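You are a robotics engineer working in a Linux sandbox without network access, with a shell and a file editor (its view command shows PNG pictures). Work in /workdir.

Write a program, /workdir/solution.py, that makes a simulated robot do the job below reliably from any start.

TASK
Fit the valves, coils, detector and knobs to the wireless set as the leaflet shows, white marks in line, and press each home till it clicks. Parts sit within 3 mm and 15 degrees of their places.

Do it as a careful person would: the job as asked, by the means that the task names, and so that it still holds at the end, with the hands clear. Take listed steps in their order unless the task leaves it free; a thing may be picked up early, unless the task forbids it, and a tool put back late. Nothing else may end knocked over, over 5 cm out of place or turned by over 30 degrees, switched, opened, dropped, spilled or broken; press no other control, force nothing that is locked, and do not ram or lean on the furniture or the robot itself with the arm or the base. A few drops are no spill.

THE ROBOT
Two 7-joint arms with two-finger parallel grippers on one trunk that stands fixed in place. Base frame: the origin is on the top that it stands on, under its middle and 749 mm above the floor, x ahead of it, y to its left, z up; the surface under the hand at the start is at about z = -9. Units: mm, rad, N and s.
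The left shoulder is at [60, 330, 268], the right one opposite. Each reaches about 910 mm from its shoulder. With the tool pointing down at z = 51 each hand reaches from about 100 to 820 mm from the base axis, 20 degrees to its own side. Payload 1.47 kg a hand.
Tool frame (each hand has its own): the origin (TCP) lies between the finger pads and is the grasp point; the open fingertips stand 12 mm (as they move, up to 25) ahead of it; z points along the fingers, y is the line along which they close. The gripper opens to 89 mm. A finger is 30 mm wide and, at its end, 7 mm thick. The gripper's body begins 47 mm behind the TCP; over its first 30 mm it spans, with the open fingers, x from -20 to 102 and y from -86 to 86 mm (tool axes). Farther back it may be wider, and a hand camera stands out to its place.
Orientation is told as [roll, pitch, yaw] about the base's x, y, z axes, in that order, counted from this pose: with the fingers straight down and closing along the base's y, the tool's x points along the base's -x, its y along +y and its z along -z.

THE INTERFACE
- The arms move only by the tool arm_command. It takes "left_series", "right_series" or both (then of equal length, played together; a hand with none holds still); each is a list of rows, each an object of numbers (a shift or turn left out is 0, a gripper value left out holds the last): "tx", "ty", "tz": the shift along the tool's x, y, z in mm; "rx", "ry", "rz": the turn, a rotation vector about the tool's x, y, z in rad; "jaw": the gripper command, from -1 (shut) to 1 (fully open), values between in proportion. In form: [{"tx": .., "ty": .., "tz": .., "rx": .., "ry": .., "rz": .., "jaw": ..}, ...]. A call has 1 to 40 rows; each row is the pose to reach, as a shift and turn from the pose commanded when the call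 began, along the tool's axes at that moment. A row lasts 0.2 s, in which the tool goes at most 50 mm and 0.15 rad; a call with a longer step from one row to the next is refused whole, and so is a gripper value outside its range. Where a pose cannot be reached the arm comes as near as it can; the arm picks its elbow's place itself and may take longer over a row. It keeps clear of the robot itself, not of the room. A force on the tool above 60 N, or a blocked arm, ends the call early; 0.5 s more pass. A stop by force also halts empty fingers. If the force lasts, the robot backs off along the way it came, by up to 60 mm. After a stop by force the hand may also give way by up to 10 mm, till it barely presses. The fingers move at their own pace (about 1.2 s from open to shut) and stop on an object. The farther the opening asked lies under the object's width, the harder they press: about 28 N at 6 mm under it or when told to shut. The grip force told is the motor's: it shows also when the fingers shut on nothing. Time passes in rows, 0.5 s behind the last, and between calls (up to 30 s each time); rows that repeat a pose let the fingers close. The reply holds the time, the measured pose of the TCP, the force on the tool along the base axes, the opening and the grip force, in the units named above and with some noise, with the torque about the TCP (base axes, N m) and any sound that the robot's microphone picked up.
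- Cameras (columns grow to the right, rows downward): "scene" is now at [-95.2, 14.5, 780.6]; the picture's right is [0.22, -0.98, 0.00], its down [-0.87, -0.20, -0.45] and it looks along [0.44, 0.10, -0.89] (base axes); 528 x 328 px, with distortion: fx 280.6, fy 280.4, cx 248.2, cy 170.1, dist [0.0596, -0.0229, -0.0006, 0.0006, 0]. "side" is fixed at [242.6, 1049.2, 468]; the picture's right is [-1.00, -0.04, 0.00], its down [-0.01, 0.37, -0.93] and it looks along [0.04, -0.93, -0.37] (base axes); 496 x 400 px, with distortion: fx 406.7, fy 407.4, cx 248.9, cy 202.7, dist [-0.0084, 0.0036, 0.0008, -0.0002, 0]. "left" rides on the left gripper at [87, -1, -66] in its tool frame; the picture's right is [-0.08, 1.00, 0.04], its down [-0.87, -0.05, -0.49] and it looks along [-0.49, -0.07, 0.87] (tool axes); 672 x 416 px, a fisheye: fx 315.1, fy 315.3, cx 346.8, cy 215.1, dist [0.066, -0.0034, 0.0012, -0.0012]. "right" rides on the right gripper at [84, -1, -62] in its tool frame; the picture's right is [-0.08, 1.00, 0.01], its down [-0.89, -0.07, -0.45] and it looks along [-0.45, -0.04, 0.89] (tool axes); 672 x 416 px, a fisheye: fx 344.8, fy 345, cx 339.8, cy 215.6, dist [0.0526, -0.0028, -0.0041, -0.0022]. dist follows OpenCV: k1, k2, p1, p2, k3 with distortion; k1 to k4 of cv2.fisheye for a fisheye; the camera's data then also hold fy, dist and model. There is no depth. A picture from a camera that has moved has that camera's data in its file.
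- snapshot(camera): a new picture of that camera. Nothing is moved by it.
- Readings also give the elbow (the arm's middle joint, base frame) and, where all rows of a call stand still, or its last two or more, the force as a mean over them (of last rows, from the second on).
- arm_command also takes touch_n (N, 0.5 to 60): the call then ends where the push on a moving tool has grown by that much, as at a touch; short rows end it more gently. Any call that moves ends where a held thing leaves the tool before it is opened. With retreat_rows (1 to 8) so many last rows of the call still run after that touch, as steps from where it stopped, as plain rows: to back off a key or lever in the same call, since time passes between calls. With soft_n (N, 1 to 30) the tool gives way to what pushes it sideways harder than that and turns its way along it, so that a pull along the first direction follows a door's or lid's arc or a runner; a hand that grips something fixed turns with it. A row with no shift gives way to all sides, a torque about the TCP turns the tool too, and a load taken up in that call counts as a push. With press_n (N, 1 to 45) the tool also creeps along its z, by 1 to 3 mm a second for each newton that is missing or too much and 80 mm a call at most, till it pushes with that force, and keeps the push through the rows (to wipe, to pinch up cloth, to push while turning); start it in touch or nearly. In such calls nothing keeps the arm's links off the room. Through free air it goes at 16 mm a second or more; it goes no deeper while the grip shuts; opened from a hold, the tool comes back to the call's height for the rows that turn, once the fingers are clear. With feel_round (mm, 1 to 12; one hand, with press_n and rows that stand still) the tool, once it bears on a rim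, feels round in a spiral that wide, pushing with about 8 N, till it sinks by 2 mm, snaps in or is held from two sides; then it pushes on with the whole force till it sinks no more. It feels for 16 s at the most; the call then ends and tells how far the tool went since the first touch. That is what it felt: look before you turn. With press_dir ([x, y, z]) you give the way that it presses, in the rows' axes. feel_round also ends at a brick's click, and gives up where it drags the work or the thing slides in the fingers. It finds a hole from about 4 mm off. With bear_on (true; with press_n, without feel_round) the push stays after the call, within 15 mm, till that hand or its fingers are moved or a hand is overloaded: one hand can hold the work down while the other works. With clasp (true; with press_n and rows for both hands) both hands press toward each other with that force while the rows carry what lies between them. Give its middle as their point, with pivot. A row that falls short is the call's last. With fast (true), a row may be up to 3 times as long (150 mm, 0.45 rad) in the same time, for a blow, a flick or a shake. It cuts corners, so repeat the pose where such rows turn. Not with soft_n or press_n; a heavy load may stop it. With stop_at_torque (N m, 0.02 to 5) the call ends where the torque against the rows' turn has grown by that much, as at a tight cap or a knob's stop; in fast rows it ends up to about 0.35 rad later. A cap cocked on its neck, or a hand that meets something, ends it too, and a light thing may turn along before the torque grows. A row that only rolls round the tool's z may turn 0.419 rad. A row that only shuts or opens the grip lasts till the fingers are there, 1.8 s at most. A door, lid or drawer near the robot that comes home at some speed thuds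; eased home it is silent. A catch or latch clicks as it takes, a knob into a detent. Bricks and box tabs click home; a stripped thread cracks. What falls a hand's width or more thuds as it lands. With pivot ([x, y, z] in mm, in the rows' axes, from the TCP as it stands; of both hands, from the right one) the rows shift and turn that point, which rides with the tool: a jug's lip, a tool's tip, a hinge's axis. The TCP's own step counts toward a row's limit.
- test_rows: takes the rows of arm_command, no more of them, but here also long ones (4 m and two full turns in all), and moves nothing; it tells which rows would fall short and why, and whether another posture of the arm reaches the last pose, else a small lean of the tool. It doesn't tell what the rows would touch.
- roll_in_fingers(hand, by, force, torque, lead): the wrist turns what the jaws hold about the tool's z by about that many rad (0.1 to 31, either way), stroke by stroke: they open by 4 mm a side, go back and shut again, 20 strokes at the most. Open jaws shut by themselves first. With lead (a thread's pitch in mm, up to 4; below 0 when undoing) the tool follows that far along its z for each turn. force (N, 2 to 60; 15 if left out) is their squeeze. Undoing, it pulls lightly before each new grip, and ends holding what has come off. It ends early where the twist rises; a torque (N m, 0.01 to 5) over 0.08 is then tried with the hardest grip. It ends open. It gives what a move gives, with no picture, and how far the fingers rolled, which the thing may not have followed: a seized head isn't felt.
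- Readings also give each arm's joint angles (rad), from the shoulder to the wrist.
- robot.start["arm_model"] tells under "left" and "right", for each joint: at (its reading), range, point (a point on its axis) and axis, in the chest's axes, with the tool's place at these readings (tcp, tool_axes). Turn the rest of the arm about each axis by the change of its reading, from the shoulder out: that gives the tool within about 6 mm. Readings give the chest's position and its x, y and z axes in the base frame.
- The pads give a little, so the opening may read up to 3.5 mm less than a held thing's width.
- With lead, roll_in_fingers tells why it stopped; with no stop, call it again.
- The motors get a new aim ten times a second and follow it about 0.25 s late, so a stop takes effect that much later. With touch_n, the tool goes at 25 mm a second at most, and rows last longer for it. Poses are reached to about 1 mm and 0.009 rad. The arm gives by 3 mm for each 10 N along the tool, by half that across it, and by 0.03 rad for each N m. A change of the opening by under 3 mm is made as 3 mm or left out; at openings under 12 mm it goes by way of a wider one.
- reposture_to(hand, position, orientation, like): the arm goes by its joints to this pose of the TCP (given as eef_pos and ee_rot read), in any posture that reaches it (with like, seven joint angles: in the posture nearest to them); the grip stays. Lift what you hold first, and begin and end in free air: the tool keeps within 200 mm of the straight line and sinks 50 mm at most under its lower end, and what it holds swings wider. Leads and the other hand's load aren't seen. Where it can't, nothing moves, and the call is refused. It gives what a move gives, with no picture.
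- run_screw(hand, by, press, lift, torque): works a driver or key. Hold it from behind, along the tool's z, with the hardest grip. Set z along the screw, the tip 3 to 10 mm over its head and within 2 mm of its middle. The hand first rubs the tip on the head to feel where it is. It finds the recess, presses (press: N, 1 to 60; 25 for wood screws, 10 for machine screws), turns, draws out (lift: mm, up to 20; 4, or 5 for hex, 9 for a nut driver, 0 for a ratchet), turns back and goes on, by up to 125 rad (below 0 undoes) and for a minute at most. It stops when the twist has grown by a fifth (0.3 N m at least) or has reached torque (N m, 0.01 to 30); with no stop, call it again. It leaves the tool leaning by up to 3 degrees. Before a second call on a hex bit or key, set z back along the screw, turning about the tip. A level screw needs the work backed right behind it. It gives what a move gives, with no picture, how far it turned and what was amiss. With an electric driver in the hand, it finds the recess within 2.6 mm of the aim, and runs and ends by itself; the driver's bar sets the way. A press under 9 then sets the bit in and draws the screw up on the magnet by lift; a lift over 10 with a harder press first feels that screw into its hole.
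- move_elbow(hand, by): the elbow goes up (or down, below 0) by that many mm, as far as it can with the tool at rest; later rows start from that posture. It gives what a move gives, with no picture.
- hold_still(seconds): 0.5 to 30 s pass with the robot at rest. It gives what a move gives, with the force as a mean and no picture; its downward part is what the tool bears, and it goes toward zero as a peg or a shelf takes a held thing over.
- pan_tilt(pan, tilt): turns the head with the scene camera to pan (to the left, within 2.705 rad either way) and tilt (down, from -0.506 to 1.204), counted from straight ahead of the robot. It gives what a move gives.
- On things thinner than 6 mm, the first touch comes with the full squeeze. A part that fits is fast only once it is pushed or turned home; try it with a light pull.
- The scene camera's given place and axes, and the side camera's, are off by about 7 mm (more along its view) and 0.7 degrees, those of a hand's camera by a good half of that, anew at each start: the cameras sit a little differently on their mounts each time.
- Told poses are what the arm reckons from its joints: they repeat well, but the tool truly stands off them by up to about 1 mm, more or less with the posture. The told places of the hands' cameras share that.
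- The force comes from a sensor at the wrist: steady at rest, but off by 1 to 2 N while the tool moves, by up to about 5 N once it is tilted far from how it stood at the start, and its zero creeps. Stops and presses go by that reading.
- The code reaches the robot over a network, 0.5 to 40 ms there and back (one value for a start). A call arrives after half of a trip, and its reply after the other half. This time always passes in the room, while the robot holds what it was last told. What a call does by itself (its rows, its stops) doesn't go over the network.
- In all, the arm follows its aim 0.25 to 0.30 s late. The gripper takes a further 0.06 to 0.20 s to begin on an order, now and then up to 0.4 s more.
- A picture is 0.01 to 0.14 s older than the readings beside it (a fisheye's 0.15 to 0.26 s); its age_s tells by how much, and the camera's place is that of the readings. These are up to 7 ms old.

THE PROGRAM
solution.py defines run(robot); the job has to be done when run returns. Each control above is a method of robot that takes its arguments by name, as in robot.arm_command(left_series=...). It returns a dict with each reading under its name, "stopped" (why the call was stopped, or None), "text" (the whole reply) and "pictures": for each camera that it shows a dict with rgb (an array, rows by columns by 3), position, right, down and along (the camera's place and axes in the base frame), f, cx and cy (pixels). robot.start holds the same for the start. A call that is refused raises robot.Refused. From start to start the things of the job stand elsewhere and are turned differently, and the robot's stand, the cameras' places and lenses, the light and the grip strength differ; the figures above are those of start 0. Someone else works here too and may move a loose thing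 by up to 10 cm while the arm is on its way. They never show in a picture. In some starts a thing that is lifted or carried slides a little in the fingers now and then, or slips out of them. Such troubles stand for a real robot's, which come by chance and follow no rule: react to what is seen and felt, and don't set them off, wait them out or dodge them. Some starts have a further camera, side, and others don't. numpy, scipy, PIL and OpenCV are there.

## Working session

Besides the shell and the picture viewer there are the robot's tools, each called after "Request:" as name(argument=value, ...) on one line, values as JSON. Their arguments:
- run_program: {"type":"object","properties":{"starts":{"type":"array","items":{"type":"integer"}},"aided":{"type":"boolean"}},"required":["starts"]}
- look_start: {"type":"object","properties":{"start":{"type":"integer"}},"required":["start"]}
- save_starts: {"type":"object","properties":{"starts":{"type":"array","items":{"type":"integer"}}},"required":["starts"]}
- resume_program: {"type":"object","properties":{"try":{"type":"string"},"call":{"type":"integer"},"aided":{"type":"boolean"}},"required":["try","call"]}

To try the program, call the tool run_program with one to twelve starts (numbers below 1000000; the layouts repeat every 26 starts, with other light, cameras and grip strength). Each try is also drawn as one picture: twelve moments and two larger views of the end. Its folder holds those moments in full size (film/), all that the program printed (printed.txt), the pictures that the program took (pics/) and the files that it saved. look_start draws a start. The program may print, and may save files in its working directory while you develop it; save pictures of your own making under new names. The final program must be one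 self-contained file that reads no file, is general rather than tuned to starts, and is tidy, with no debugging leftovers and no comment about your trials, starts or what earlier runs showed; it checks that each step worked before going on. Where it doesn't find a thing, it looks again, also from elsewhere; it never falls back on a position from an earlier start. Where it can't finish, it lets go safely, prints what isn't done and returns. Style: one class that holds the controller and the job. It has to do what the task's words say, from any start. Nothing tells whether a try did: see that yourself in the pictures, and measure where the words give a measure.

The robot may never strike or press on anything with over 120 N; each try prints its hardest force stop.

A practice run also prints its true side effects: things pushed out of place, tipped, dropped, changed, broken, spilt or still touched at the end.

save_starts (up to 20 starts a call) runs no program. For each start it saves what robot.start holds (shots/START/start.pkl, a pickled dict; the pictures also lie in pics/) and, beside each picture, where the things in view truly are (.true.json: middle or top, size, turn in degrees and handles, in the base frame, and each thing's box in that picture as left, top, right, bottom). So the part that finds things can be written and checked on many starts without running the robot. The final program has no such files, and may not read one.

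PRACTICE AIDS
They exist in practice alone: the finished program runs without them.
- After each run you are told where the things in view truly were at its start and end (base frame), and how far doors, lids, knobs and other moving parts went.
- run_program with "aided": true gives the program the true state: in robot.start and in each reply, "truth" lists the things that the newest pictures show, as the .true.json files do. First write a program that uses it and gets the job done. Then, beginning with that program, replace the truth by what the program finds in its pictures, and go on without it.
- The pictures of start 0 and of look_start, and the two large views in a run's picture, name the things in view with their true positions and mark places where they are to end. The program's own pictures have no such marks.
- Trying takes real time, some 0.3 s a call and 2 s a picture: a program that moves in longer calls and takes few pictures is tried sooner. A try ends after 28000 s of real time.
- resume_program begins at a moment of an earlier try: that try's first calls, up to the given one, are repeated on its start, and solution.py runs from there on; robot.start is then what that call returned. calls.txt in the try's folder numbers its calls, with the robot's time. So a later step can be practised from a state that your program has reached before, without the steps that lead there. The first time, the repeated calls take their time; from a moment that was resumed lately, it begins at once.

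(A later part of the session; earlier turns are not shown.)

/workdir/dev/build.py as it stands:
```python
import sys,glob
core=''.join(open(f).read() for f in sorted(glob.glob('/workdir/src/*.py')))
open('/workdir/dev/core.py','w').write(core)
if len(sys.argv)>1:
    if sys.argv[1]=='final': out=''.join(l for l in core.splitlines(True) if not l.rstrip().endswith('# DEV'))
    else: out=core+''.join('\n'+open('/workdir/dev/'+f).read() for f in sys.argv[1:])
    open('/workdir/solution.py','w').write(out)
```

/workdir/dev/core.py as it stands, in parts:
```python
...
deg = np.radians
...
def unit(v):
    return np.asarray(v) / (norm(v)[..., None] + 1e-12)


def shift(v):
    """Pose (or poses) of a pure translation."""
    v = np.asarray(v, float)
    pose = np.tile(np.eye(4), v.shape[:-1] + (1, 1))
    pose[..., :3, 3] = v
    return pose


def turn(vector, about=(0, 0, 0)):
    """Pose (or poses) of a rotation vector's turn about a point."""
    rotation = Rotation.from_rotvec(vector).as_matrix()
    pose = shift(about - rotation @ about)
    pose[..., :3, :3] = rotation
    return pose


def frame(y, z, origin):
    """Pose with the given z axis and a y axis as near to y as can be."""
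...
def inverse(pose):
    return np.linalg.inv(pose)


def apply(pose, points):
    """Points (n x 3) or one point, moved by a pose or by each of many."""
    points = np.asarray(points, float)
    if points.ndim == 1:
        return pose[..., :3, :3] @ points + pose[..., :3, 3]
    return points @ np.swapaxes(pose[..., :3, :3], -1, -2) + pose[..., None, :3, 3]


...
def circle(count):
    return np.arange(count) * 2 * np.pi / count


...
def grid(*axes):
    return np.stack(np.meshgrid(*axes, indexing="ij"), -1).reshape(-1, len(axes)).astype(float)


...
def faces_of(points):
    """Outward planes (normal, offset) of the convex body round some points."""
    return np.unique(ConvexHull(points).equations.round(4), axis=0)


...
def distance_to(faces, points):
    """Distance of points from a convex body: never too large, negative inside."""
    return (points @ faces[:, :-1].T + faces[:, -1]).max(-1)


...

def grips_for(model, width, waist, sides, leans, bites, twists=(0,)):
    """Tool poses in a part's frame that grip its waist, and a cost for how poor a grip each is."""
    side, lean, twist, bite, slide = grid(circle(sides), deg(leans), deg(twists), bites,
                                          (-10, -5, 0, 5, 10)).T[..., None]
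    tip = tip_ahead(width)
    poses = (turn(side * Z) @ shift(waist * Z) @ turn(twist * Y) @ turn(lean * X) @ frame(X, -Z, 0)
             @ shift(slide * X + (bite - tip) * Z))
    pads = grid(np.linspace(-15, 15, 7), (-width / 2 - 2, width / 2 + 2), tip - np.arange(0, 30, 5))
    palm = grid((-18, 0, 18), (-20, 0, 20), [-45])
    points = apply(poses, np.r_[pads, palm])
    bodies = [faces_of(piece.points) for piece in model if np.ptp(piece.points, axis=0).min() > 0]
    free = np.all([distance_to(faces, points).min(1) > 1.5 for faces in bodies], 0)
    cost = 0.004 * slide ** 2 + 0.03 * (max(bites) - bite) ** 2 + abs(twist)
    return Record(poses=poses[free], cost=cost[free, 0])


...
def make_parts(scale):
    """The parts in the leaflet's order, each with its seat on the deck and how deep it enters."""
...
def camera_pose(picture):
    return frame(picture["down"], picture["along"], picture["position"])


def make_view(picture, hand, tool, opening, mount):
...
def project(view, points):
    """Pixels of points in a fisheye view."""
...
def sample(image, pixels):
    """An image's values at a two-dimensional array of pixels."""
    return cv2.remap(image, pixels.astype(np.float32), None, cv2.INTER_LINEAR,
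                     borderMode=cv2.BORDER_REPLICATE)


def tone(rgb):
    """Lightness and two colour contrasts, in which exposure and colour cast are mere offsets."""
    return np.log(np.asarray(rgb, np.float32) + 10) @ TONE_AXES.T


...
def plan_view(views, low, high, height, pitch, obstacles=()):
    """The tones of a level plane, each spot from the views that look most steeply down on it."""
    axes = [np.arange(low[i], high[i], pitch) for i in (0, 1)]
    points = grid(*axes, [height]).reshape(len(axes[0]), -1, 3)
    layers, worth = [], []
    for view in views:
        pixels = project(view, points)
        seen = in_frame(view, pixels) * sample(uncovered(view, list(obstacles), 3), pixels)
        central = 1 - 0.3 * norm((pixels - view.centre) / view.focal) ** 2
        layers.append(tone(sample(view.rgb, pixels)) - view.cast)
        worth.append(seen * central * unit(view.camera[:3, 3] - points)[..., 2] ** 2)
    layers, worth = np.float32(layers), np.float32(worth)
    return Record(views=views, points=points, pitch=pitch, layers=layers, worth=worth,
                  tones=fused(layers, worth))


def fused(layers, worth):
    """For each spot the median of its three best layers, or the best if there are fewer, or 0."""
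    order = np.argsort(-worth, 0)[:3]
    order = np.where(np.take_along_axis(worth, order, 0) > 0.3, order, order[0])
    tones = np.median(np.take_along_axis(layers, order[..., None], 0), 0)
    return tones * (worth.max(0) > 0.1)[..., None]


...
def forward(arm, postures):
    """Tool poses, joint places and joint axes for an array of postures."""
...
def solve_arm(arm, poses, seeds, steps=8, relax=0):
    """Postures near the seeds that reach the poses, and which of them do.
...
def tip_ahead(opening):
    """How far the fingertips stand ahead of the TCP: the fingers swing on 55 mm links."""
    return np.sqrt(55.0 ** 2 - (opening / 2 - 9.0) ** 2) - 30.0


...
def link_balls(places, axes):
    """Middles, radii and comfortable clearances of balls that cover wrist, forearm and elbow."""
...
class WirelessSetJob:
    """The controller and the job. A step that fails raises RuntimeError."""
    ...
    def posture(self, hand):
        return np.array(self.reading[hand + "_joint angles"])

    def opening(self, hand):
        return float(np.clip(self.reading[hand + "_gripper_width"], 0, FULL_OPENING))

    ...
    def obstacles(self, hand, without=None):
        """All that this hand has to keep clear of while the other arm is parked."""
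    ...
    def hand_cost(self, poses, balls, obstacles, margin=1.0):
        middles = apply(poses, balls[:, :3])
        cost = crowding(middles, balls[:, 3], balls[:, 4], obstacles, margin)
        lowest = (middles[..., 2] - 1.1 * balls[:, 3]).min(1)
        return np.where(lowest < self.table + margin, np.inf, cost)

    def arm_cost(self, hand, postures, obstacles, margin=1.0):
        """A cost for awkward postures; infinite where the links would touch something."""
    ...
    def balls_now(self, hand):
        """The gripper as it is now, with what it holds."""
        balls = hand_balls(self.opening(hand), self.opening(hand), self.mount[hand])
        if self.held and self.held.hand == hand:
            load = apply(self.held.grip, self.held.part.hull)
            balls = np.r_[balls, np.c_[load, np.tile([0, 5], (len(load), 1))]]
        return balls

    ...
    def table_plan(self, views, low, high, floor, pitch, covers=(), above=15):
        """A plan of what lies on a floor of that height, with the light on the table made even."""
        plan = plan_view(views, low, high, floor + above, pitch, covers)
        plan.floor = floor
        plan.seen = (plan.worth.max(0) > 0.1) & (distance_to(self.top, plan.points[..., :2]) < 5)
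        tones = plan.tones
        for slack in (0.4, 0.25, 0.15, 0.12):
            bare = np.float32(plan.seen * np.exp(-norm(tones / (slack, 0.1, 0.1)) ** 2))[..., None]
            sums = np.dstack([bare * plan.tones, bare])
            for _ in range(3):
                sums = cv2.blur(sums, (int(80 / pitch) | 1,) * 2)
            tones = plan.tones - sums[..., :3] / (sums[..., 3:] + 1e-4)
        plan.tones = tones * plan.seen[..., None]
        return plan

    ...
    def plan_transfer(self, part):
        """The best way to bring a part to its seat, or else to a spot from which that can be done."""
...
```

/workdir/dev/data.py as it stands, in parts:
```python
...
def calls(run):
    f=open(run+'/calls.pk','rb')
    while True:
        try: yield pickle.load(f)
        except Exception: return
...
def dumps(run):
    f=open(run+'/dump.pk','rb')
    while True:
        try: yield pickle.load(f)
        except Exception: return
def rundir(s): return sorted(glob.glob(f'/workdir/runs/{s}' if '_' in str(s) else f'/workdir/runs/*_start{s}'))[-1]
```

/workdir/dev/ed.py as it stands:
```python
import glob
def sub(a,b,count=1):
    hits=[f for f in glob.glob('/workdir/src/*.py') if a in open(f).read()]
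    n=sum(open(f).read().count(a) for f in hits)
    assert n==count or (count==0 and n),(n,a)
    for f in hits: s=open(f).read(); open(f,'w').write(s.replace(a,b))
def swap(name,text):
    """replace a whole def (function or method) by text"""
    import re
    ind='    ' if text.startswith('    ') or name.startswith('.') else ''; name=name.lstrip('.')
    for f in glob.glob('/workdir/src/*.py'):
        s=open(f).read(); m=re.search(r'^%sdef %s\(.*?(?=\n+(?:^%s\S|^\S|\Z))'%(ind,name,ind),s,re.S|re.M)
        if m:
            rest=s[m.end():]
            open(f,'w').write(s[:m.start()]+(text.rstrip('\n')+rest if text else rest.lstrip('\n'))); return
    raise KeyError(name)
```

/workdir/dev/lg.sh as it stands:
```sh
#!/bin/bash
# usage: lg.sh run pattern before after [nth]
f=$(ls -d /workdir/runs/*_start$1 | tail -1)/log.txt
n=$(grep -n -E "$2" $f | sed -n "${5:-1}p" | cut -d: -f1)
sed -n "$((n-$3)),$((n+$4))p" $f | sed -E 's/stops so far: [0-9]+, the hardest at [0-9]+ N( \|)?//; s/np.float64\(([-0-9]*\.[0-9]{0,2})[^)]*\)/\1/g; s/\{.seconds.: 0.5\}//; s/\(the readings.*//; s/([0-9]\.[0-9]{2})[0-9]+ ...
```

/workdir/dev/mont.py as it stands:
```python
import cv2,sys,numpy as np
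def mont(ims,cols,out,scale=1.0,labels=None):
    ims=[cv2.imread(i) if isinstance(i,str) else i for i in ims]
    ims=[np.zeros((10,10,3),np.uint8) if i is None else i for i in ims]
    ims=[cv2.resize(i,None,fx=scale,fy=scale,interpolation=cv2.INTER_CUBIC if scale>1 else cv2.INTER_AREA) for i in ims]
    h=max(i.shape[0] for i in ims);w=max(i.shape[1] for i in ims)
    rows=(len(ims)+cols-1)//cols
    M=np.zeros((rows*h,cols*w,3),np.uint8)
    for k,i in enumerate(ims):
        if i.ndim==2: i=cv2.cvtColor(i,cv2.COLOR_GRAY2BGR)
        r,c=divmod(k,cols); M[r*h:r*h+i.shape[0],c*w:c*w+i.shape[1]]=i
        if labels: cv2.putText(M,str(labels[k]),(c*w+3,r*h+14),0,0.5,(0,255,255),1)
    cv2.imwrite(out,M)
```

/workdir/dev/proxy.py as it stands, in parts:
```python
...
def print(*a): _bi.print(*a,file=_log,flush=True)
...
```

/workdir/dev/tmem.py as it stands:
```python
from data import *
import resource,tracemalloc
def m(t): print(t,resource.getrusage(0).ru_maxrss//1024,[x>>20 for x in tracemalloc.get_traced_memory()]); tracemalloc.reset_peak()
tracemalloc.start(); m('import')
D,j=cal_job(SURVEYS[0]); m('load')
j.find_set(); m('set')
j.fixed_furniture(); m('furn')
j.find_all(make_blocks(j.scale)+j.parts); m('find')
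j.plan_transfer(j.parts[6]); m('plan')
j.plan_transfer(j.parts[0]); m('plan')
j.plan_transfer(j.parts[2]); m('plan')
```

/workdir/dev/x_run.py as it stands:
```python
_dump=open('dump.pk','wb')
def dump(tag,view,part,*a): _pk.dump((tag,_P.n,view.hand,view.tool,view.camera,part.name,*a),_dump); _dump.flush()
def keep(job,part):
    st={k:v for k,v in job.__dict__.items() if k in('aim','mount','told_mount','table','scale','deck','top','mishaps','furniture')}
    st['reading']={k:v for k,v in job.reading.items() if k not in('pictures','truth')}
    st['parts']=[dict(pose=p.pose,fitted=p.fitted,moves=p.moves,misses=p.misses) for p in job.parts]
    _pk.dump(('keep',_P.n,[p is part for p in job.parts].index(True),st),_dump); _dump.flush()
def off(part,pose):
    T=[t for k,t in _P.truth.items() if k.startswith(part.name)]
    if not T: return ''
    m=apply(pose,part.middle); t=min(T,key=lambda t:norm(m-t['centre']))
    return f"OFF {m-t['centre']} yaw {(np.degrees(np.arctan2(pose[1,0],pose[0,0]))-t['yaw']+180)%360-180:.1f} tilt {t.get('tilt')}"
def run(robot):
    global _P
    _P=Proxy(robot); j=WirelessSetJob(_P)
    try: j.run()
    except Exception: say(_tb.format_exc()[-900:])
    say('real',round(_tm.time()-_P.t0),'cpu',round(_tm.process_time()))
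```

```bash
cd /workdir/dev; cat > tmp.py <<'EOF'
from ed import *
swap('grips_for','''def grips_for(model, width, waist, sides, leans, bites, twists=(0,)):
    """Tool poses in a part's frame that grip its waist, and a cost for how poor a grip each is."""
    lean, twist, bite, slide = grid(deg(leans), deg(twists), bites, (-10, -5, 0, 5, 10)).T[..., None]
    tip = tip_ahead(width)
    poses = (shift(waist * Z) @ turn(twist * Y) @ turn(lean * X) @ frame(X, -Z, 0)
             @ shift(slide * X + (bite - tip) * Z))
    pads = grid(np.linspace(-15, 15, 7), (-width / 2 - 2, width / 2 + 2), tip - np.arange(0, 30, 5))
    palm = grid((-18, 0, 18), (-20, 0, 20), [-45])
    points = apply(poses, np.r_[pads, palm])
    bodies = [faces_of(piece.points) for piece in model if np.ptp(piece.points, axis=0).min() > 0]
    free = np.all([distance_to(faces, points).min(1) > 1.5 for faces in bodies], 0)
    cost = 0.004 * slide ** 2 + 0.03 * (max(bites) - bite) ** 2 + abs(twist)
    poses = turn(np.outer(circle(sides), Z))[:, None] @ poses[free]
    return Record(poses=poses.reshape(-1, 4, 4), cost=np.tile(cost[free, 0], sides))
''')
sub("""    layers, worth = np.float32(layers), np.float32(worth)
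    return Record(views=views, points=points, pitch=pitch, layers=layers, worth=worth,
                  tones=fused(layers, worth))
""","""    return Record(views=views, points=points, pitch=pitch, layers=layers, worth=worth,
                  tones=fused(layers, worth))
""")
sub("""    layers, worth = [], []
    for view in views:
        pixels = project(view, points)""","""    layers = np.zeros((len(views), *points.shape), np.float16)
    worth = layers[..., 0].copy()
    for index, view in enumerate(views):
        pixels = project(view, points)""")
sub("layers.append(tone(sample(view.rgb, pixels)) - view.cast)","layers[index] = tone(sample(view.rgb, pixels)) - view.cast")
sub("worth.append(seen * central * unit(view.camera[:3, 3] - points)[..., 2] ** 2)","worth[index] = seen * central * unit(view.camera[:3, 3] - points)[..., 2] ** 2")
sub("tones = np.median(np.take_along_axis(layers, order[..., None], 0), 0)","tones = np.median(np.float32(np.take_along_axis(layers, order[..., None], 0)), 0)")
sub("        plan.floor = floor\n","        plan.floor, plan.layers = floor, None\n")
EOF
python3 tmp.py; python3 build.py proxy.py x_run.py; OMP_NUM_THREADS=1 python3 tmem.py; rm -rf ../runs/013_start{134,136,138,140,141}; ./lg.sh 130 TROUBLE 30 6
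```

```text
import 78 [0, 0]
load 381 [118, 253]
set 381 [118, 151]
furn 381 [118, 178]
find 381 [134, 209]
plan 381 [134, 163]
plan 381 [134, 147]
plan 381 [134, 151]
  #154 press/move/follow l t228.4 p[252.3, -49.3, 95.1] F[-0.1, 1.0, 2.9] w28.3 g24.2  
  #155 press/move/follow l t229.6 p[252.3, -49.4, 95.1] F[-0.8, 2.3, 5.3] w28.3 g23.5  
  #156 press/move/follow l t230.8 p[252.2, -49.5, 95.0] F[-1.2, 3.2, 7.5] w28.3 g24.7  
  #157 press/move/follow l t231.9 p[252.2, -49.5, 95.0] F[-1.5, 3.4, 11.2] w28.3 g24.5  
  #158 press/move/follow l t233.1 p[252.2, -49.4, 95.0] F[-1.4, 2.3, 12.2] w28.3 g24.3  
  #159 press/move/follow l t234.3 p[252.2, -49.4, 95.0] F[-1.8, 3.2, 14.4] w28.3 g24.5  
  #160 press/move/follow l t235.4 p[252.2, -49.4, 94.9] F[-2.4, 4.3, 16.8] w28.3 g24.2  
  #161 press/move/follow l t236.6 p[252.2, -49.4, 94.9] F[-2.2, 3.3, 17.7] w28.3 g24.2  
  #162 press/move/follow l t237.8 p[252.2, -49.4, 94.9] F[-2.7, 4.2, 20.1] w28.3 g24.0  
  #163 press/move/follow l t238.9 p[252.1, -49.3, 94.9] F[-1.1, 4.6, 23.1] w28.3 g24.3  
  #164 press/move/follow l t240.1 p[252.0, -49.3, 94.8] F[-1.1, 3.6, 24.2] w28.3 g23.9  
  #165 press/move/follow l t241.3 p[252.0, -49.3, 94.8] F[-1.5, 4.7, 26.5] w28.3 g24.3  
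  #166 press/move/follow l t242.4 p[252.0, -49.2, 94.8] F[-1.2, 3.8, 27.7] w28.3 g24.0  
  #167 press/move/follow l t243.6 p[252.0, -49.2, 94.7] F[-2.0, 4.8, 29.9] w28.3 g24.5  
  #168 press/move/follow l t244.8 p[251.9, -49.1, 94.7] F[-1.9, 4.0, 31.0] w28.3 g24.8  
  #169 press/move/follow l t245.9 p[251.8, -48.8, 93.5] F[-1.7, 3.5, 32.5] w28.3 g24.2  heard: snap
PRESS tuning knob True [-1.94  3.08 32.84] -0.3
  #170 press/move/follow l t246.7 p[251.8, -48.8, 93.5] F[-1.4, 3.3, 32.2] w28.3 g24.4  
  #171 insert/let_go/set_jaw l t248.5 p[251.8, -48.8, 93.5] F[0.4, 0.1, 0.0] w36.4 g0.1  
  #172 rise/move/follow l t250.1 p[248.5, -43.4, 130.8] F[0.4, 0.3, -0.4] w36.4 g0.0  
  #173 <genexpr>/swing/swing l t251.6 p[302.9, 210.7, 167.1] F[0.5, -0.2, 0.2] w36.4 g0.0  
  #174 travel/<genexpr>/swing l t252.8 p[193.8, 299.2, 192.8] F[1.8, -0.3, -0.2] w36.4 g0.1  
  #175 travel/move/follow l t254.2 p[192.5, 300.8, 103.1] F[1.8, -0.6, 0.1] w36.4 g0.1  
  #176 locate/look_at/look l t255.2 p[192.5, 300.8, 103.4] F[1.4, -0.4, 0.0] w36.4 g0.0  
  #177 locate/look_at/look snap left
spot small knob [0.71, 0.49, -0.13, -0.13, -0.13] [-0.06  0.78  0.  ]
PLAN small knob right True 1.6 (30, 0.2) [148.82 254.52  -8.72] [262.79   7.57  60.16]
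  #178 fit_part/take/set_jaw r t258.1 p[107.1, -720.1, 402.0] F[0.1, 0.2, -0.1] w32.8 g0.0   cpu 0.9
  #179 <genexpr>/swing/swing l t259.8 p[257.5, 537.3, 239.9] F[0.9, -0.3, -0.2] w36.4 g0.1  
  #180 travel/<genexpr>/swing l t261.4 p[107.4, 720.4, 402.2] F[0.3, 0.1, -0.2] w36.4 g0.1  
TROUBLE small knob the right arm finds no way to its goal
  #181 <genexpr>/swing/swing l t264.7 p[259.8, 536.6, 240.2] F[0.9, -0.3, -0.5] w36.4 g0.1   cpu 0.9
  #182 travel/<genexpr>/swing l t266.2 p[193.1, 300.9, 103.2] F[1.5, -0.3, 0.0] w36.4 g0.2  
  #183 locate/look_at/look l t267.2 p[193.2, 300.8, 103.1] F[1.5, -0.4, -0.1] w36.4 g0.1  
  #184 locate/look_at/look snap left
spot small knob [0.69, 0.5, -0.13, -0.14, -0.14] [ 0.05  0.13 -0.  ]
PLAN small knob right True 1.6 (30, 0.2) [148.87 254.66  -8.72] [262.79   7.57  60.16]
```

```bash
cd /workdir/dev; W=170 ./lg.sh 130 TROUBLE 0 48 | tail -38; echo; W=170 ./lg.sh 131 TROUBLE 14 26
```

```text
  #188 <genexpr>/swing/swing l t276.2 p[260.3, 535.5, 240.0] F[0.8, -0.4, -0.6] w36.4 g0.1   cpu 1.0
  #189 travel/<genexpr>/swing l t277.8 p[193.3, 300.6, 103.1] F[1.2, -0.6, 0.3] w36.4 g0.0  
  #190 locate/look_at/look l t278.8 p[193.4, 300.7, 103.2] F[1.4, -0.7, 0.2] w36.4 g0.1  
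  #191 locate/look_at/look snap left
spot small knob [0.69, 0.5, -0.01, -0.12, -0.13] [ 0.01  0.16 -0.  ]
PLAN small knob right True 1.8 (30, 0.3) [148.88 254.81  -8.72] [262.79   7.57  60.16]
  #192 fit_part/take/set_jaw r t280.6 p[107.1, -720.1, 402.0] F[0.0, 0.2, -0.2] w32.8 g0.1   cpu 0.8
  #193 <genexpr>/swing/swing l t282.1 p[258.5, 537.3, 240.1] F[0.8, 0.0, -1.0] w36.4 g0.0  
  #194 travel/<genexpr>/swing l t283.8 p[106.9, 721.8, 402.4] F[0.5, -0.2, 0.0] w36.4 g0.1  
  #195 rise/move/follow r t285.0 p[107.5, -720.4, 492.1] F[-0.1, 0.2, -0.6] w32.8 g0.2  
  #196 swing/swing/swing r t286.9 p[426.2, -618.7, 427.9] F[-0.2, -0.2, 0.2] w32.8 g0.1  
  #197 <genexpr>/swing/swing r t289.3 p[583.4, -294.2, 362.7] F[-0.1, -0.1, -0.9] w32.8 g0.1  
  #198 travel/<genexpr>/swing REFUSED it found no way there; nothing moved
  #200 swing/glide/follow r t297.3 p[560.6, -108.0, 329.8] F[0.2, 0.4, -0.9] w32.8 g0.1  
  #202 swing/glide/follow r t304.5 p[469.2, 63.7, 293.5] F[0.2, 0.4, -1.0] w32.8 g0.0  
  #204 swing/glide/follow r t311.6 p[321.7, 188.4, 258.1] F[0.4, 0.7, -1.9] w32.8 g0.1  
  #205 <genexpr>/swing/glide right hand would fall short: row 29, 30, 31, 32 (row 29: the arm would meet the other arm; short by 4.0 mm and 0.0 rad; no clear posture reac
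  #206 rise/move/follow r t312.7 p[322.6, 187.3, 297.7] F[0.3, 0.6, -1.8] w32.8 g0.1  
  #207 travel/<genexpr>/swing r t315.0 p[151.2, 250.8, 118.9] F[0.1, 0.8, -1.8] w32.8 g0.1  
  #208 travel/move/follow r t316.0 p[150.7, 250.5, 78.2] F[0.4, 0.9, -2.0] w32.8 g0.1  
  #209 fit_part/take/look r t317.0 p[151.2, 250.3, 78.3] F[0.1, 0.9, -1.8] w32.8 g0.2  
  #210 fit_part/take/look snap right
confirm 0.81 (1.33, 0.07)
  both 0.76 (0.39, 0.00) low 0.00 [-0. -0.  1.] OFF [-1.19  0.59  0.17] yaw -72.9 tilt 0
  #211 take/move/follow r t317.8 p[150.5, 252.3, 63.9] F[0.5, 1.0, -1.8] w32.8 g0.0  
  #212 take/move/follow r t320.0 p[150.3, 252.2, 23.9] F[0.0, 1.1, -1.7] w32.8 g0.1 {'touch_n': 7} 
  #213 fit_part/take/set_jaw r t321.6 p[150.5, 252.1, 23.8] F[0.2, 0.8, -1.7] w24.4 g23.7  
  #214 rise/move/follow r t323.1 p[150.1, 251.9, 78.3] F[0.0, 0.8, -2.1] w24.4 g23.5  
  #215 fit_part/take/look r t324.1 p[150.4, 252.0, 78.8] F[0.2, 0.8, -2.0] w24.4 g23.7  
  #216 fit_part/take/look snap right
slid small knob 0.31 0.84 [ 1.23  0.05 -3.78]
grip 0.31 0.84 [ 1.23  0.05 -3.78] [ 0.   -0.01 -0.  ] OFF [ 0.56 -1.76  2.6 ] yaw -72.8 tilt 0
GOAL small knob True 3.1 [262.79   7.57  60.16]
  #217 rise/move/follow r t325.5 p[150.2, 251.5, 118.7] F[0.0, 1.0, -2.0] w24.4 g23.3  
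  #218 travel/<genexpr>/swing r t327.5 p[264.6, 7.1, 198.6] F[-0.5, 1.5, -1.4] w24.4 g23.9  
  #219 travel/move/follow r t328.5 p[263.7, 7.8, 158.5] F[-0.7, 1.2, -1.1] w24.4 g23.7  
  #220 fit_part/deliver/look r t329.5 p[263.5, 7.8, 158.6] F[-0.5, 1.3, -1.2] w24.4 g23.9  
  #221 fit_part/deliver/look snap right

  #436 rise/move/follow r t653.3 p[3.6, -166.4, 294.1] F[-0.5, 0.2, 0.8] w46.4 g0.0  
  #437 swing/swing/swing r t654.8 p[-89.7, -316.4, 181.9] F[-0.3, -0.2, 0.7] w46.4 g0.0  
  #438 <genexpr>/swing/swing r t657.1 p[64.8, -475.9, 153.9] F[0.0, -0.1, 0.5] w45.9 g0.2  
  #439 travel/<genexpr>/swing r t659.5 p[158.3, -133.5, 374.1] F[-0.4, 0.0, 0.3] w45.9 g0.0  
  #440 travel/move/follow r t663.5 p[163.0, -135.0, 73.9] F[-0.4, 0.1, 0.5] w45.9 g0.0  
  #441 read_mark/look_at/look r t664.6 p[162.9, -134.9, 73.9] F[-0.3, 0.0, 0.5] w45.9 g0.0  
  #442 read_mark/look_at/look snap right
confirm 0.85 (3.11, 0.08)
  both 0.58 (3.10, 0.07) low 0.00 [ 0. -0.  1.] OFF [1.79 0.44 1.09] yaw -25.7 tilt 0
mark 24.0 0.51
PLAN yellow valve left True 1.1 (0, 0.7) [  82.79 -150.56   -2.23] [360.32  98.14  65.9 ]
  #443 fit_part/take/set_jaw l t668.4 p[106.9, 720.3, 402.3] F[-0.6, -0.4, 0.6] w45.9 g0.0   cpu 1.3
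  #444 <genexpr>/swing/swing r t670.9 p[390.0, -422.6, 195.4] F[-0.1, -0.1, 0.3] w45.9 g0.1  
  #445 travel/<genexpr>/swing r t673.5 p[108.5, -719.9, 402.8] F[-0.4, 0.0, 0.7] w46.4 g0.0  
TROUBLE yellow valve the left arm finds no way to its goal
  #446 <genexpr>/swing/swing r t677.2 p[397.6, -414.5, 218.1] F[-0.1, -0.1, 0.5] w45.9 g0.1   cpu 1.0
  #447 travel/<genexpr>/swing r t679.9 p[170.9, -114.4, 105.8] F[-0.2, 0.3, 0.2] w45.9 g0.1  
  #448 locate/look_at/look r t680.9 p[171.1, -114.4, 105.9] F[-0.2, 0.3, 0.4] w45.9 g0.0  
  #449 locate/look_at/look snap right
spot yellow valve [0.47, 0.42, 0.21, 0.13, 0.1, 0.04] [-0.11  0.53 -0.  ]
mark 0.0 0.0
  #450 <genexpr>/swing/swing r t685.0 p[397.0, -413.9, 217.3] F[-0.3, 0.0, 0.4] w45.9 g0.1   cpu 1.3
  #451 travel/<genexpr>/swing r t687.6 p[108.4, -720.2, 401.6] F[0.0, -0.1, 0.5] w45.9 g0.1  
  #452 <genexpr>/swing/swing r t692.9 p[347.8, -309.9, 418.8] F[-0.4, 0.0, 0.1] w45.9 g0.1   cpu 1.3
  #453 travel/<genexpr>/swing r t696.1 p[67.4, -141.8, 414.0] F[0.2, -0.2, 0.6] w45.9 g0.0  
  #454 travel/move/follow r t699.3 p[66.3, -140.8, 113.6] F[-0.2, -0.1, 0.9] w45.9 g0.0  
  #455 read_mark/look_at/look r t700.4 p[66.3, -140.7, 113.9] F[-0.4, 0.0, 1.0] w45.9 g0.0  
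  #456 read_mark/look_at/look snap right
confirm 0.85 (1.99, 0.10)
  both 0.76 (0.37, 0.00) low -0.00 [-0.  0.  1.] OFF [-0.17  0.7   1.09] yaw -36.5 tilt 0
mark 0.0 0.0
  #457 rise/move/follow r t702.0 p[66.3, -141.1, 264.1] F[0.0, -0.1, 0.7] w45.9 g0.1  
  #458 travel/<genexpr>/swing r t703.4 p[114.6, -126.8, 317.3] F[-0.3, -0.3, 0.4] w45.9 g0.1  
  #459 travel/<genexpr>/swing r t704.5 p[127.2, -123.2, 250.3] F[0.1, -0.2, 0.6] w45.9 g0.1  
  #460 travel/move/follow r t706.3 p[127.3, -122.9, 100.9] F[-0.3, -0.3, 0.4] w45.9 g0.1  
  #461 read_mark/look_at/look r t707.4 p[127.4, -122.8, 101.4] F[-0.2, 0.0, 0.5] w45.9 g0.2  
  #462 read_mark/look_at/look snap right
confirm 0.85 (1.15, 0.01)
  both 0.81 (0.28, 0.00) low -0.01 [0. 0. 1.] OFF [0.86 1.09 1.08] yaw -38.1 tilt 0
mark 0.0 0.0
mark 0.0 0.0
```

```bash
cd /workdir/dev; cat >> data.py <<'EOF'
def restore(run,n,at=None):
    """job as it was at the last keep before call n, with the readings of call `at` (default n)"""
    run=rundir(run); k=[d for d in dumps(run) if d[0]=='keep' and d[1]<=n][-1]; last=None
    for i,(nm,kw,r) in enumerate(calls(run)):
        if i==0: st=r
        if isinstance(r,dict) and 'left_eef_pos' in r: last=r
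        if i>=(at or n): break
    j=WirelessSetJob(Record(start=st,snapshot=lambda camera:st)); s=dict(k[3]); P=s.pop('parts'); j.__dict__.update(s); j.reading=last
    j.parts=make_parts(j.scale)
    for p,q in zip(j.parts,P): p.__dict__.update(q)
    return j,j.parts[k[2]]
def view_at(run,n,j):
    for i,(nm,kw,r) in enumerate(calls(rundir(run))):
        if isinstance(r,dict) and 'left_eef_pos' in r: last=r
        if i==n:
            h=kw['camera']; p=dict(r['pictures'][h]); p['rgb']=cv2.imdecode(p['rgb'],1)
            v=make_view(p,h,camera_pose(p)@inverse(j.told_mount[h]),last[h+'_gripper_width'],j.mount[h]); v.truth=r.get('truth'); return v
EOF
for s in 130 131 132 137 139; do grep -B2 "no way to its" ../runs/013_start$s/log.txt | cut -c1-150 | head -$([ $s = 130 ] && echo 12 || echo 8); done; cat > tmp.py <<'EOF'
from data import *
for s,n in((130,180),(131,445)):
    j,p=restore(s,n); pl=j.plan_transfer(p); print(s,pl.hand,pl.over_part,pl.over_goal,j.posture(pl.hand))
    a=j.arms[pl.hand]; print(forward(a,pl.over_part[None])[1][0][[3,5]])
    b=j.balls_now(pl.hand); ob=j.obstacles(pl.hand); q=pl.over_part[None]; T=forward(a,q)[0]
    for h in(0,40,90,150,220,300):
        q,g=solve_arm(a,shift(h*Z)@T,q,5); print(h,q,g,[(j.hand_cost(shift(h*Z)@T,b,ob,m),j.arm_cost(pl.hand,q,ob,m/2)) for m in(14,38)])
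EOF
python3 tmp.py
```

```text
  #179 <genexpr>/swing/swing l t259.8 p[257.5, 537.3, 239.9] F[0.9, -0.3, -0.2] w36.4 g0.1  
  #180 travel/<genexpr>/swing l t261.4 p[107.4, 720.4, 402.2] F[0.3, 0.1, -0.2] w36.4 g0.1  
TROUBLE small knob the right arm finds no way to its goal
--
  #186 <genexpr>/swing/swing l t271.4 p[258.4, 536.1, 239.2] F[0.9, -0.5, -0.6] w36.4 g0.0  
  #187 travel/<genexpr>/swing l t272.9 p[107.3, 720.6, 402.6] F[0.6, 0.3, 0.3] w36.4 g0.0  
TROUBLE small knob the right arm finds no way to its goal
--
TROUBLE small knob the set is no longer where it was
GOAL small knob True 3.1 [261.98   7.17  59.76]
TROUBLE small knob the right arm finds no way to its goal
GOAL small knob True 3.2 [261.98   7.17  59.76]
  #444 <genexpr>/swing/swing r t670.9 p[390.0, -422.6, 195.4] F[-0.1, -0.1, 0.3] w45.9 g0.1  
  #445 travel/<genexpr>/swing r t673.5 p[108.5, -719.9, 402.8] F[-0.4, 0.0, 0.7] w46.4 g0.0  
TROUBLE yellow valve the left arm finds no way to its goal
  #406 travel/<genexpr>/swing REFUSED it found no way there; nothing moved
  #407 <genexpr>/swing/glide left hand would fall short: row 16, 17, 18, 19, 20, 21, 22, 23, 24 (row 16: the arm would meet the other arm; short by 4.
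TROUBLE red valve the left arm finds no way to its goal
  #342 <genexpr>/swing/swing l t512.3 p[485.0, 307.0, 265.8] F[-0.3, 0.1, -0.2] w63.9 g0.0  
  #343 travel/<genexpr>/swing l t514.5 p[106.7, 719.6, 402.3] F[-0.1, 0.0, 0.4] w63.9 g0.0  
TROUBLE red valve the right arm finds no way to its goal
--
grip 0.6899908431698732 0.6899908431698732 [-0.09 -0.06 -0.11] [ 0.  0. -0.] OFF [-0.06  1.19 -2.39] yaw -11.9 tilt 87
GOAL blue valve False 5.3 [204.    92.    -5.73]
TROUBLE blue valve the left arm finds no way to its goal
grip 0.9309992908619152 0.9309992908619152 [-0.08 -0.01 -0.07] [ 0.02  0.   -0.03] OFF [1.59 0.05 1.09] yaw -9.9 tilt 87
GOAL blue valve False 3.7 [108.   140.     0.41]
TROUBLE blue valve the left arm finds no way to its goal
130 right [ 0.88  0.75  0.47  1.55  0.22  1.06 -1.96] [ 0.83  0.06 -0.04  2.19  0.45  1.24 -2.4 ] [-1.4  -0.25 -0.04  1.8  -0.01  1.6   0.19]
[[ 189.64 -134.25  451.13]
 [ 248.81  180.34  306.73]]
0 [[ 0.88  0.75  0.47  1.55  0.22  1.06 -1.96]] [ True] [(array([inf]), array([0.07])), (array([inf]), array([0.07]))]
40 [[ 0.87  0.69  0.48  1.53  0.23  1.14 -1.94]] [ True] [(array([inf]), array([1.14])), (array([inf]), array([1.14]))]
90 [[ 0.87  0.63  0.49  1.47  0.24  1.24 -1.9 ]] [ True] [(array([inf]), array([2.54])), (array([inf]), array([2.54]))]
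150 [[ 0.86  0.58  0.51  1.37  0.25  1.37 -1.85]] [ True] [(array([inf]), array([3.01])), (array([inf]), array([3.01]))]
220 [[ 0.88  0.57  0.52  1.19  0.24  1.55 -1.78]] [ True] [(array([inf]), array([1.6])), (array([inf]), array([1.6]))]
300 [[ 0.96  0.67  0.52  0.8   0.21  1.81 -1.67]] [ True] [(array([inf]), array([0.39])), (array([inf]), array([0.39]))]
131 left [ 1.52  0.13  0.    2.19 -0.    0.82 -0.08] [ 0.73 -0.25 -0.07  2.35 -0.02  1.05 -2.82] [-1.38 -0.25 -0.06  1.8  -0.01  1.6  -0.81]
[[ 64.71 238.77 551.42]
 [ 79.4  -64.53 375.04]]
0 [[ 1.52  0.13  0.    2.19 -0.    0.82 -0.08]] [ True] [(array([inf]), array([0.])), (array([inf]), array([0.]))]
40 [[ 1.52  0.07  0.    2.14 -0.    0.93 -0.08]] [ True] [(array([inf]), array([0.])), (array([inf]), array([0.]))]
90 [[ 1.52  0.02  0.    2.05 -0.    1.07 -0.08]] [ True] [(array([inf]), array([0.])), (array([inf]), array([0.]))]
150 [[ 1.52 -0.02  0.    1.92  0.    1.24 -0.08]] [ True] [(array([inf]), array([0.])), (array([inf]), array([0.]))]
220 [[ 1.52 -0.02  0.    1.72  0.    1.44 -0.08]] [ True] [(array([inf]), array([0.])), (array([inf]), array([0.]))]
300 [[ 1.52  0.04  0.    1.42 -0.    1.68 -0.08]] [ True] [(array([inf]), array([0.])), (array([inf]), array([0.]))]
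```

```bash
cd /workdir/dev; cat >> data.py <<'EOF'
def nearest(j,hand,q,b=None):
    a=j.arms[hand]; b=j.balls_now(hand) if b is None else b; T,pl,ax=forward(a,np.array(q)[None]); m,r,_=link_balls(pl,ax)
    M=np.r_[apply(T[0],b[:,:3]),m[0]]; R=np.r_[b[:,3],r]; o=[]
    for t in j.obstacles(hand):
        d=distance_to(t.faces,M)-R
        if t.name==hand: d[-4:]=999
        o.append((round(float(d.min())),t.name,int(d.argmin())-len(b)))
    return sorted(o)[:3]
EOF
cat > tmp.py <<'EOF'
from data import *
for s,n in((130,180),(131,445)):
    j,p=restore(s,n); pl=j.plan_transfer(p); 
    a=j.arms[pl.hand]; q=pl.over_part[None]; T=forward(a,q)[0]; print(T[0],j.opening(pl.hand))
    for h in(0,90,300):
        q,g=solve_arm(a,shift(h*Z)@T,q,5); print(h,nearest(j,pl.hand,q[0]))
EOF
python3 tmp.py; W=170 ./lg.sh 130 "set is no longer" 62 0 | head -12;  W=400 ./lg.sh 132 "no way to its" 8 6
```

```text
[[ -0.87   0.04  -0.5  153.44]
 [  0.03   1.     0.02 254.34]
 [  0.5   -0.    -0.87  78.5 ]
 [  0.     0.     0.     1.  ]] 32.8
0 [(11, 'left', -2), (28, 'left', -2), (33, 'left', -2)]
90 [(-19, 'left', -2), (-1, 'left', -2), (11, 'left', -2)]
300 [(-29, 'left', -2), (60, 'left', -19), (82, 'left', -71)]
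[[  -0.03   -1.      0.     83.1 ]
 [  -1.      0.03   -0.   -140.56]
 [   0.     -0.     -1.    128.18]
 [   0.      0.      0.      1.  ]] 45.9
0 [(14, 'right', -2), (23, 'right', -2), (29, 'post', 1)]
90 [(-19, 'right', -2), (1, 'right', -2), (14, 'right', -2)]
300 [(-36, 'right', -2), (72, 'post', 1), (137, 'right', -25)]
  #223 deliver/insert/look r t332.0 p[262.8, 7.5, 116.1] F[-0.3, 1.4, -0.7] w24.4 g24.0  
  #224 deliver/insert/look snap right
grip 0.79 0.79 [-0.01 -0.03 -0.01] [ 0. -0. -0.] OFF [2.44 0.37 2.88] yaw -72.7 tilt 0
deck 0.31 [-0.63  0.09  0.01]
  #225 rise/move/follow r t333.4 p[262.4, 7.9, 205.7] F[-0.3, 1.5, -1.1] w24.4 g24.0  
  #226 <genexpr>/swing/swing r t336.3 p[455.2, -412.8, 300.2] F[0.2, 1.0, -1.2] w24.4 g24.0  
  #227 travel/<genexpr>/swing r t339.1 p[108.0, -719.6, 401.6] F[-0.1, 0.6, -0.3] w24.4 g23.6  
  #228 travel/<genexpr>/swing l t343.2 p[182.0, 546.1, 347.9] F[-0.3, 0.4, 0.6] w36.4 g0.1  
  #229 survey/look_at/look l t344.2 p[182.0, 546.1, 348.0] F[-0.6, 0.5, 0.5] w36.4 g0.0  
  #230 survey/look_at/look snap left
  #231 travel/<genexpr>/swing l t346.1 p[480.0, 474.8, 339.6] F[-0.4, 0.4, 1.1] w36.4 g0.0  
  #232 survey/look_at/look l t347.1 p[479.8, 474.9, 339.7] F[-0.5, 0.6, 1.2] w36.4 g0.1  
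  #399 <genexpr>/swing/glide left hand would fall short: row 15, 16, 17, 18, 19, 20, 21, 22 (row 15: the arm would meet the other arm; short by 7.0 mm and 0.01 rad; no clear posture reaches the last pose from here; it does with the tool turned by [-0.45, -0.24, 0.0] rad about the base axes)
  #400 rise/move/follow l t564.0 p[338.3, -234.8, 283.8] F[0.1, 0.3, 0.3] w44.0 g0.0  
  #401 travel/<genexpr>/swing REFUSED it found no way there; nothing moved
  #403 swing/glide/follow l t569.4 p[292.0, -272.6, 200.7] F[0.3, -0.1, 0.5] w44.0 g0.1  
  #404 <genexpr>/swing/glide left hand would fall short: row 2, 3, 4, 5, 6, 7, 8, 9, 10, 11, 12, 13, 14, 15, 16, 17, 18, 19, 20, 21, 22, 23 (row 2: the arm would meet the other arm; short by 5.0 mm and 0.0 rad; no clear posture reaches the last pose from here; it does with the tool turned by [-0.45, -0.24, 0.0] rad about the 
  #405 travel/<genexpr>/swing l t570.6 p[363.4, -270.3, 262.2] F[0.1, 0.3, 0.7] w44.0 g0.2  
  #406 travel/<genexpr>/swing REFUSED it found no way there; nothing moved
  #407 <genexpr>/swing/glide left hand would fall short: row 16, 17, 18, 19, 20, 21, 22, 23, 24 (row 16: the arm would meet the other arm; short by 4.0 mm and 0.0 rad; no clear posture reaches the last pose from here; it does with the tool turned by [-0.24, 0.45, 0.0] rad about the base axes)
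TROUBLE red valve the left arm finds no way to its goal
  #408 travel/<genexpr>/swing l t572.1 p[320.4, -228.0, 131.3] F[-0.4, -0.5, -1.5] w44.0 g0.0  
  #409 locate/look_at/look l t573.1 p[320.5, -228.0, 131.2] F[-0.3, -0.2, -1.1] w44.0 g0.1  
  #410 locate/look_at/look snap left
spot blue valve [0.7, 0.43, 0.42, 0.25, 0.25, 0.18] [-0.3  -0.24 -0.  ]
spot red valve [0.54, 0.47, 0.21, 0.13, 0.12, 0.01] [ 0.37 -1.95  0.01]
mark 0.0 0.0
```

```bash
cd /workdir/runs; for s in 130 131 132 133 135 137 139; do echo -n "$s deck: "; grep "^deck" 013_start$s/log.txt | awk '{printf "%.2f ",$2}'; echo; done; for s in 132 133; do grep -v "^  #" 013_start$s/log.txt | sed -E 's/np.float64\(([-0-9]*\.[0-9]{0,2})[^)]*\)/\1/g; s/([0-9]\.[0-9]{2})[0-9]+/\1/g' | grep -v -E "^(deck|spot|GOAL)" | head -24; done
```

```text
130 deck: 0.86 0.77 0.79 0.74 0.59 0.32 
131 deck: 0.74 0.57 0.77 0.70 0.75 0.64 0.80 0.75 0.80 0.77 0.61 0.51 0.86 0.81 
132 deck: 0.85 0.76 0.87 0.80 0.88 0.72 0.79 0.76 0.82 0.67 0.69 0.60 0.86 0.84 0.88 0.83 0.89 0.84 0.85 0.85 
133 deck: 0.87 0.77 0.82 0.79 0.85 0.80 0.78 0.73 0.88 0.93 0.60 0.45 0.74 0.69 0.85 0.82 0.86 0.85 0.85 0.83 0.88 0.85 
135 deck: 0.83 0.78 0.88 0.78 0.84 0.85 0.71 0.74 0.74 0.71 0.56 0.44 0.79 0.76 0.85 0.79 0.86 0.80 0.85 0.84 0.83 0.81 0.84 0.83 
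137 deck: 0.85 0.80 0.95 0.80 0.81 0.77 0.90 0.81 0.78 0.63 0.85 0.79 0.86 0.83 0.89 0.84 0.88 0.87 0.87 0.85 
139 deck: 0.86 0.82 0.81 0.75 0.85 0.82 0.77 0.70 0.72 0.68 0.83 0.74 0.82 0.77 0.85 0.85 0.87 0.85 0.86 0.87 
mark 256.0 0.65
PLAN tuning knob left True 1.8 (15, 1.2) [ 94.42 494.23  -2.95] [263.02 154.12  62.01]
confirm 0.81 (1.12, 0.04)
  both 0.75 (0.26, 0.00) low -0.00 [-0. -0.  1.] OFF [ 0.05  1.22 -0.36] yaw -1.4 tilt 0
  mark in hand 349.99 0.48
grip 0.73 0.73 [-0.2  -0.05 -0.2 ] [ 2.61 -0.06  9.65] OFF [ 0.64  1.04 54.32] yaw -11.5 tilt 0
  mark in hand 2.0 0.46
grip 0.72 0.72 [-0.03 -0.14 -0.02] [-0.52  0.02 -1.93] OFF [ -17.4  -359.38  131.49] yaw -128.9 tilt 0
  mark in hand 0.0 0.48
grip 0.71 0.71 [-0.04  0.05 -0.04] [-0.  0.  0.] OFF [ -18.15 -360.17   89.52] yaw -130.8 tilt 0
touched 7.43 of 12.74
PRESS tuning knob True [-3.21  1.06 36.28] -3.4
mark 45.99 0.68
PLAN tuning knob left True 0.2 (0, 0.1) [281.74 513.79  -2.95] [283.37  44.08  62.04]
confirm 0.86 (1.04, 0.01)
  both 0.69 (0.18, 0.00) low -0.00 [0. 0. 1.] OFF [ 0.28  0.83 -0.36] yaw 1.0 tilt 0
  mark in hand 4.0 0.53
grip 0.85 0.85 [-0.17 -0.2  -0.16] [-0.  0. -4.] OFF [ 0.34  0.55 -0.56] yaw 5.1 tilt 0
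  mark in hand 2.0 0.52
grip 0.62 0.62 [0.06 0.1  0.05] [-0. -0. -2.] OFF [ 0.7  -1.07 -0.54] yaw 7.2 tilt 0
  mark in hand 2.0 0.49
grip 0.66 0.66 [ 0.08 -0.15  0.09] [-0. -0. -2.] OFF [ 0.36 -0.29 -0.26] yaw 9.0 tilt 0
touched 1.03 of 12.74
PRESS tuning knob True [-1.47  2.57 28.83] -3.0
mark 174.0 0.73
PLAN tuning knob right True 0.7 (15, 0.1) [226.31 351.27   0.15] [262.64 -34.16  64.48]
confirm 0.81 (0.05, 0.04)
  both 0.83 (0.02, 0.00) low 0.00 [-0.  0.  1.] OFF [0.3  0.1  0.63] yaw 0.3 tilt 0
  mark in hand 349.99 0.38
grip 0.83 0.83 [-0.1  -0.24 -0.07] [2.59 0.   9.66] OFF [-0.34  0.63 -0.55] yaw -9.8 tilt 0
  mark in hand 0.0 0.41
grip 0.75 0.75 [-0.02 -0.14 -0.01] [-0.  0.  0.] OFF [-0.19  0.16  0.23] yaw -10.0 tilt 0
  mark in hand 0.0 0.41
grip 0.63 0.63 [0.01 0.01 0.01] [-0.  0.  0.] OFF [-0.06 -0.02  0.49] yaw -9.9 tilt 0
touched 1.24 of 12.61
PRESS tuning knob True [-1.21 -3.47 12.97] -0.1
mark 96.0 0.71
PLAN tuning knob left True 0.7 (0, 0.3) [62.03 84.13  0.15] [ 281.52 -142.53   64.51]
confirm 0.85 (0.79, 0.01)
  both 0.78 (0.16, 0.00) low 0.00 [ 0. -0.  1.] OFF [ 0.05 -0.68  0.63] yaw -2.6 tilt 0
  mark in hand 4.0 0.64
grip 0.92 0.92 [0.19 0.33 0.17] [ 0.02  0.02 -4.  ] OFF [-0.04  0.03 55.62] yaw 1.5 tilt 0
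  mark in hand 358.0 0.26
grip 0.60 0.60 [0.06 0.12 0.06] [ 0. -0. -0.] OFF [  19.08 -108.31   67.7 ] yaw -8.6 tilt 0
  mark in hand 358.0 0.26
grip 0.56 0.56 [0.04 0.05 0.04] [ 0.  0. -0.] OFF [  17.87 -108.12   24.58] yaw -9.6 tilt 0
touched 0.99 of 12.61
PRESS tuning knob True [-0.4   1.48 16.39] -0.8
```

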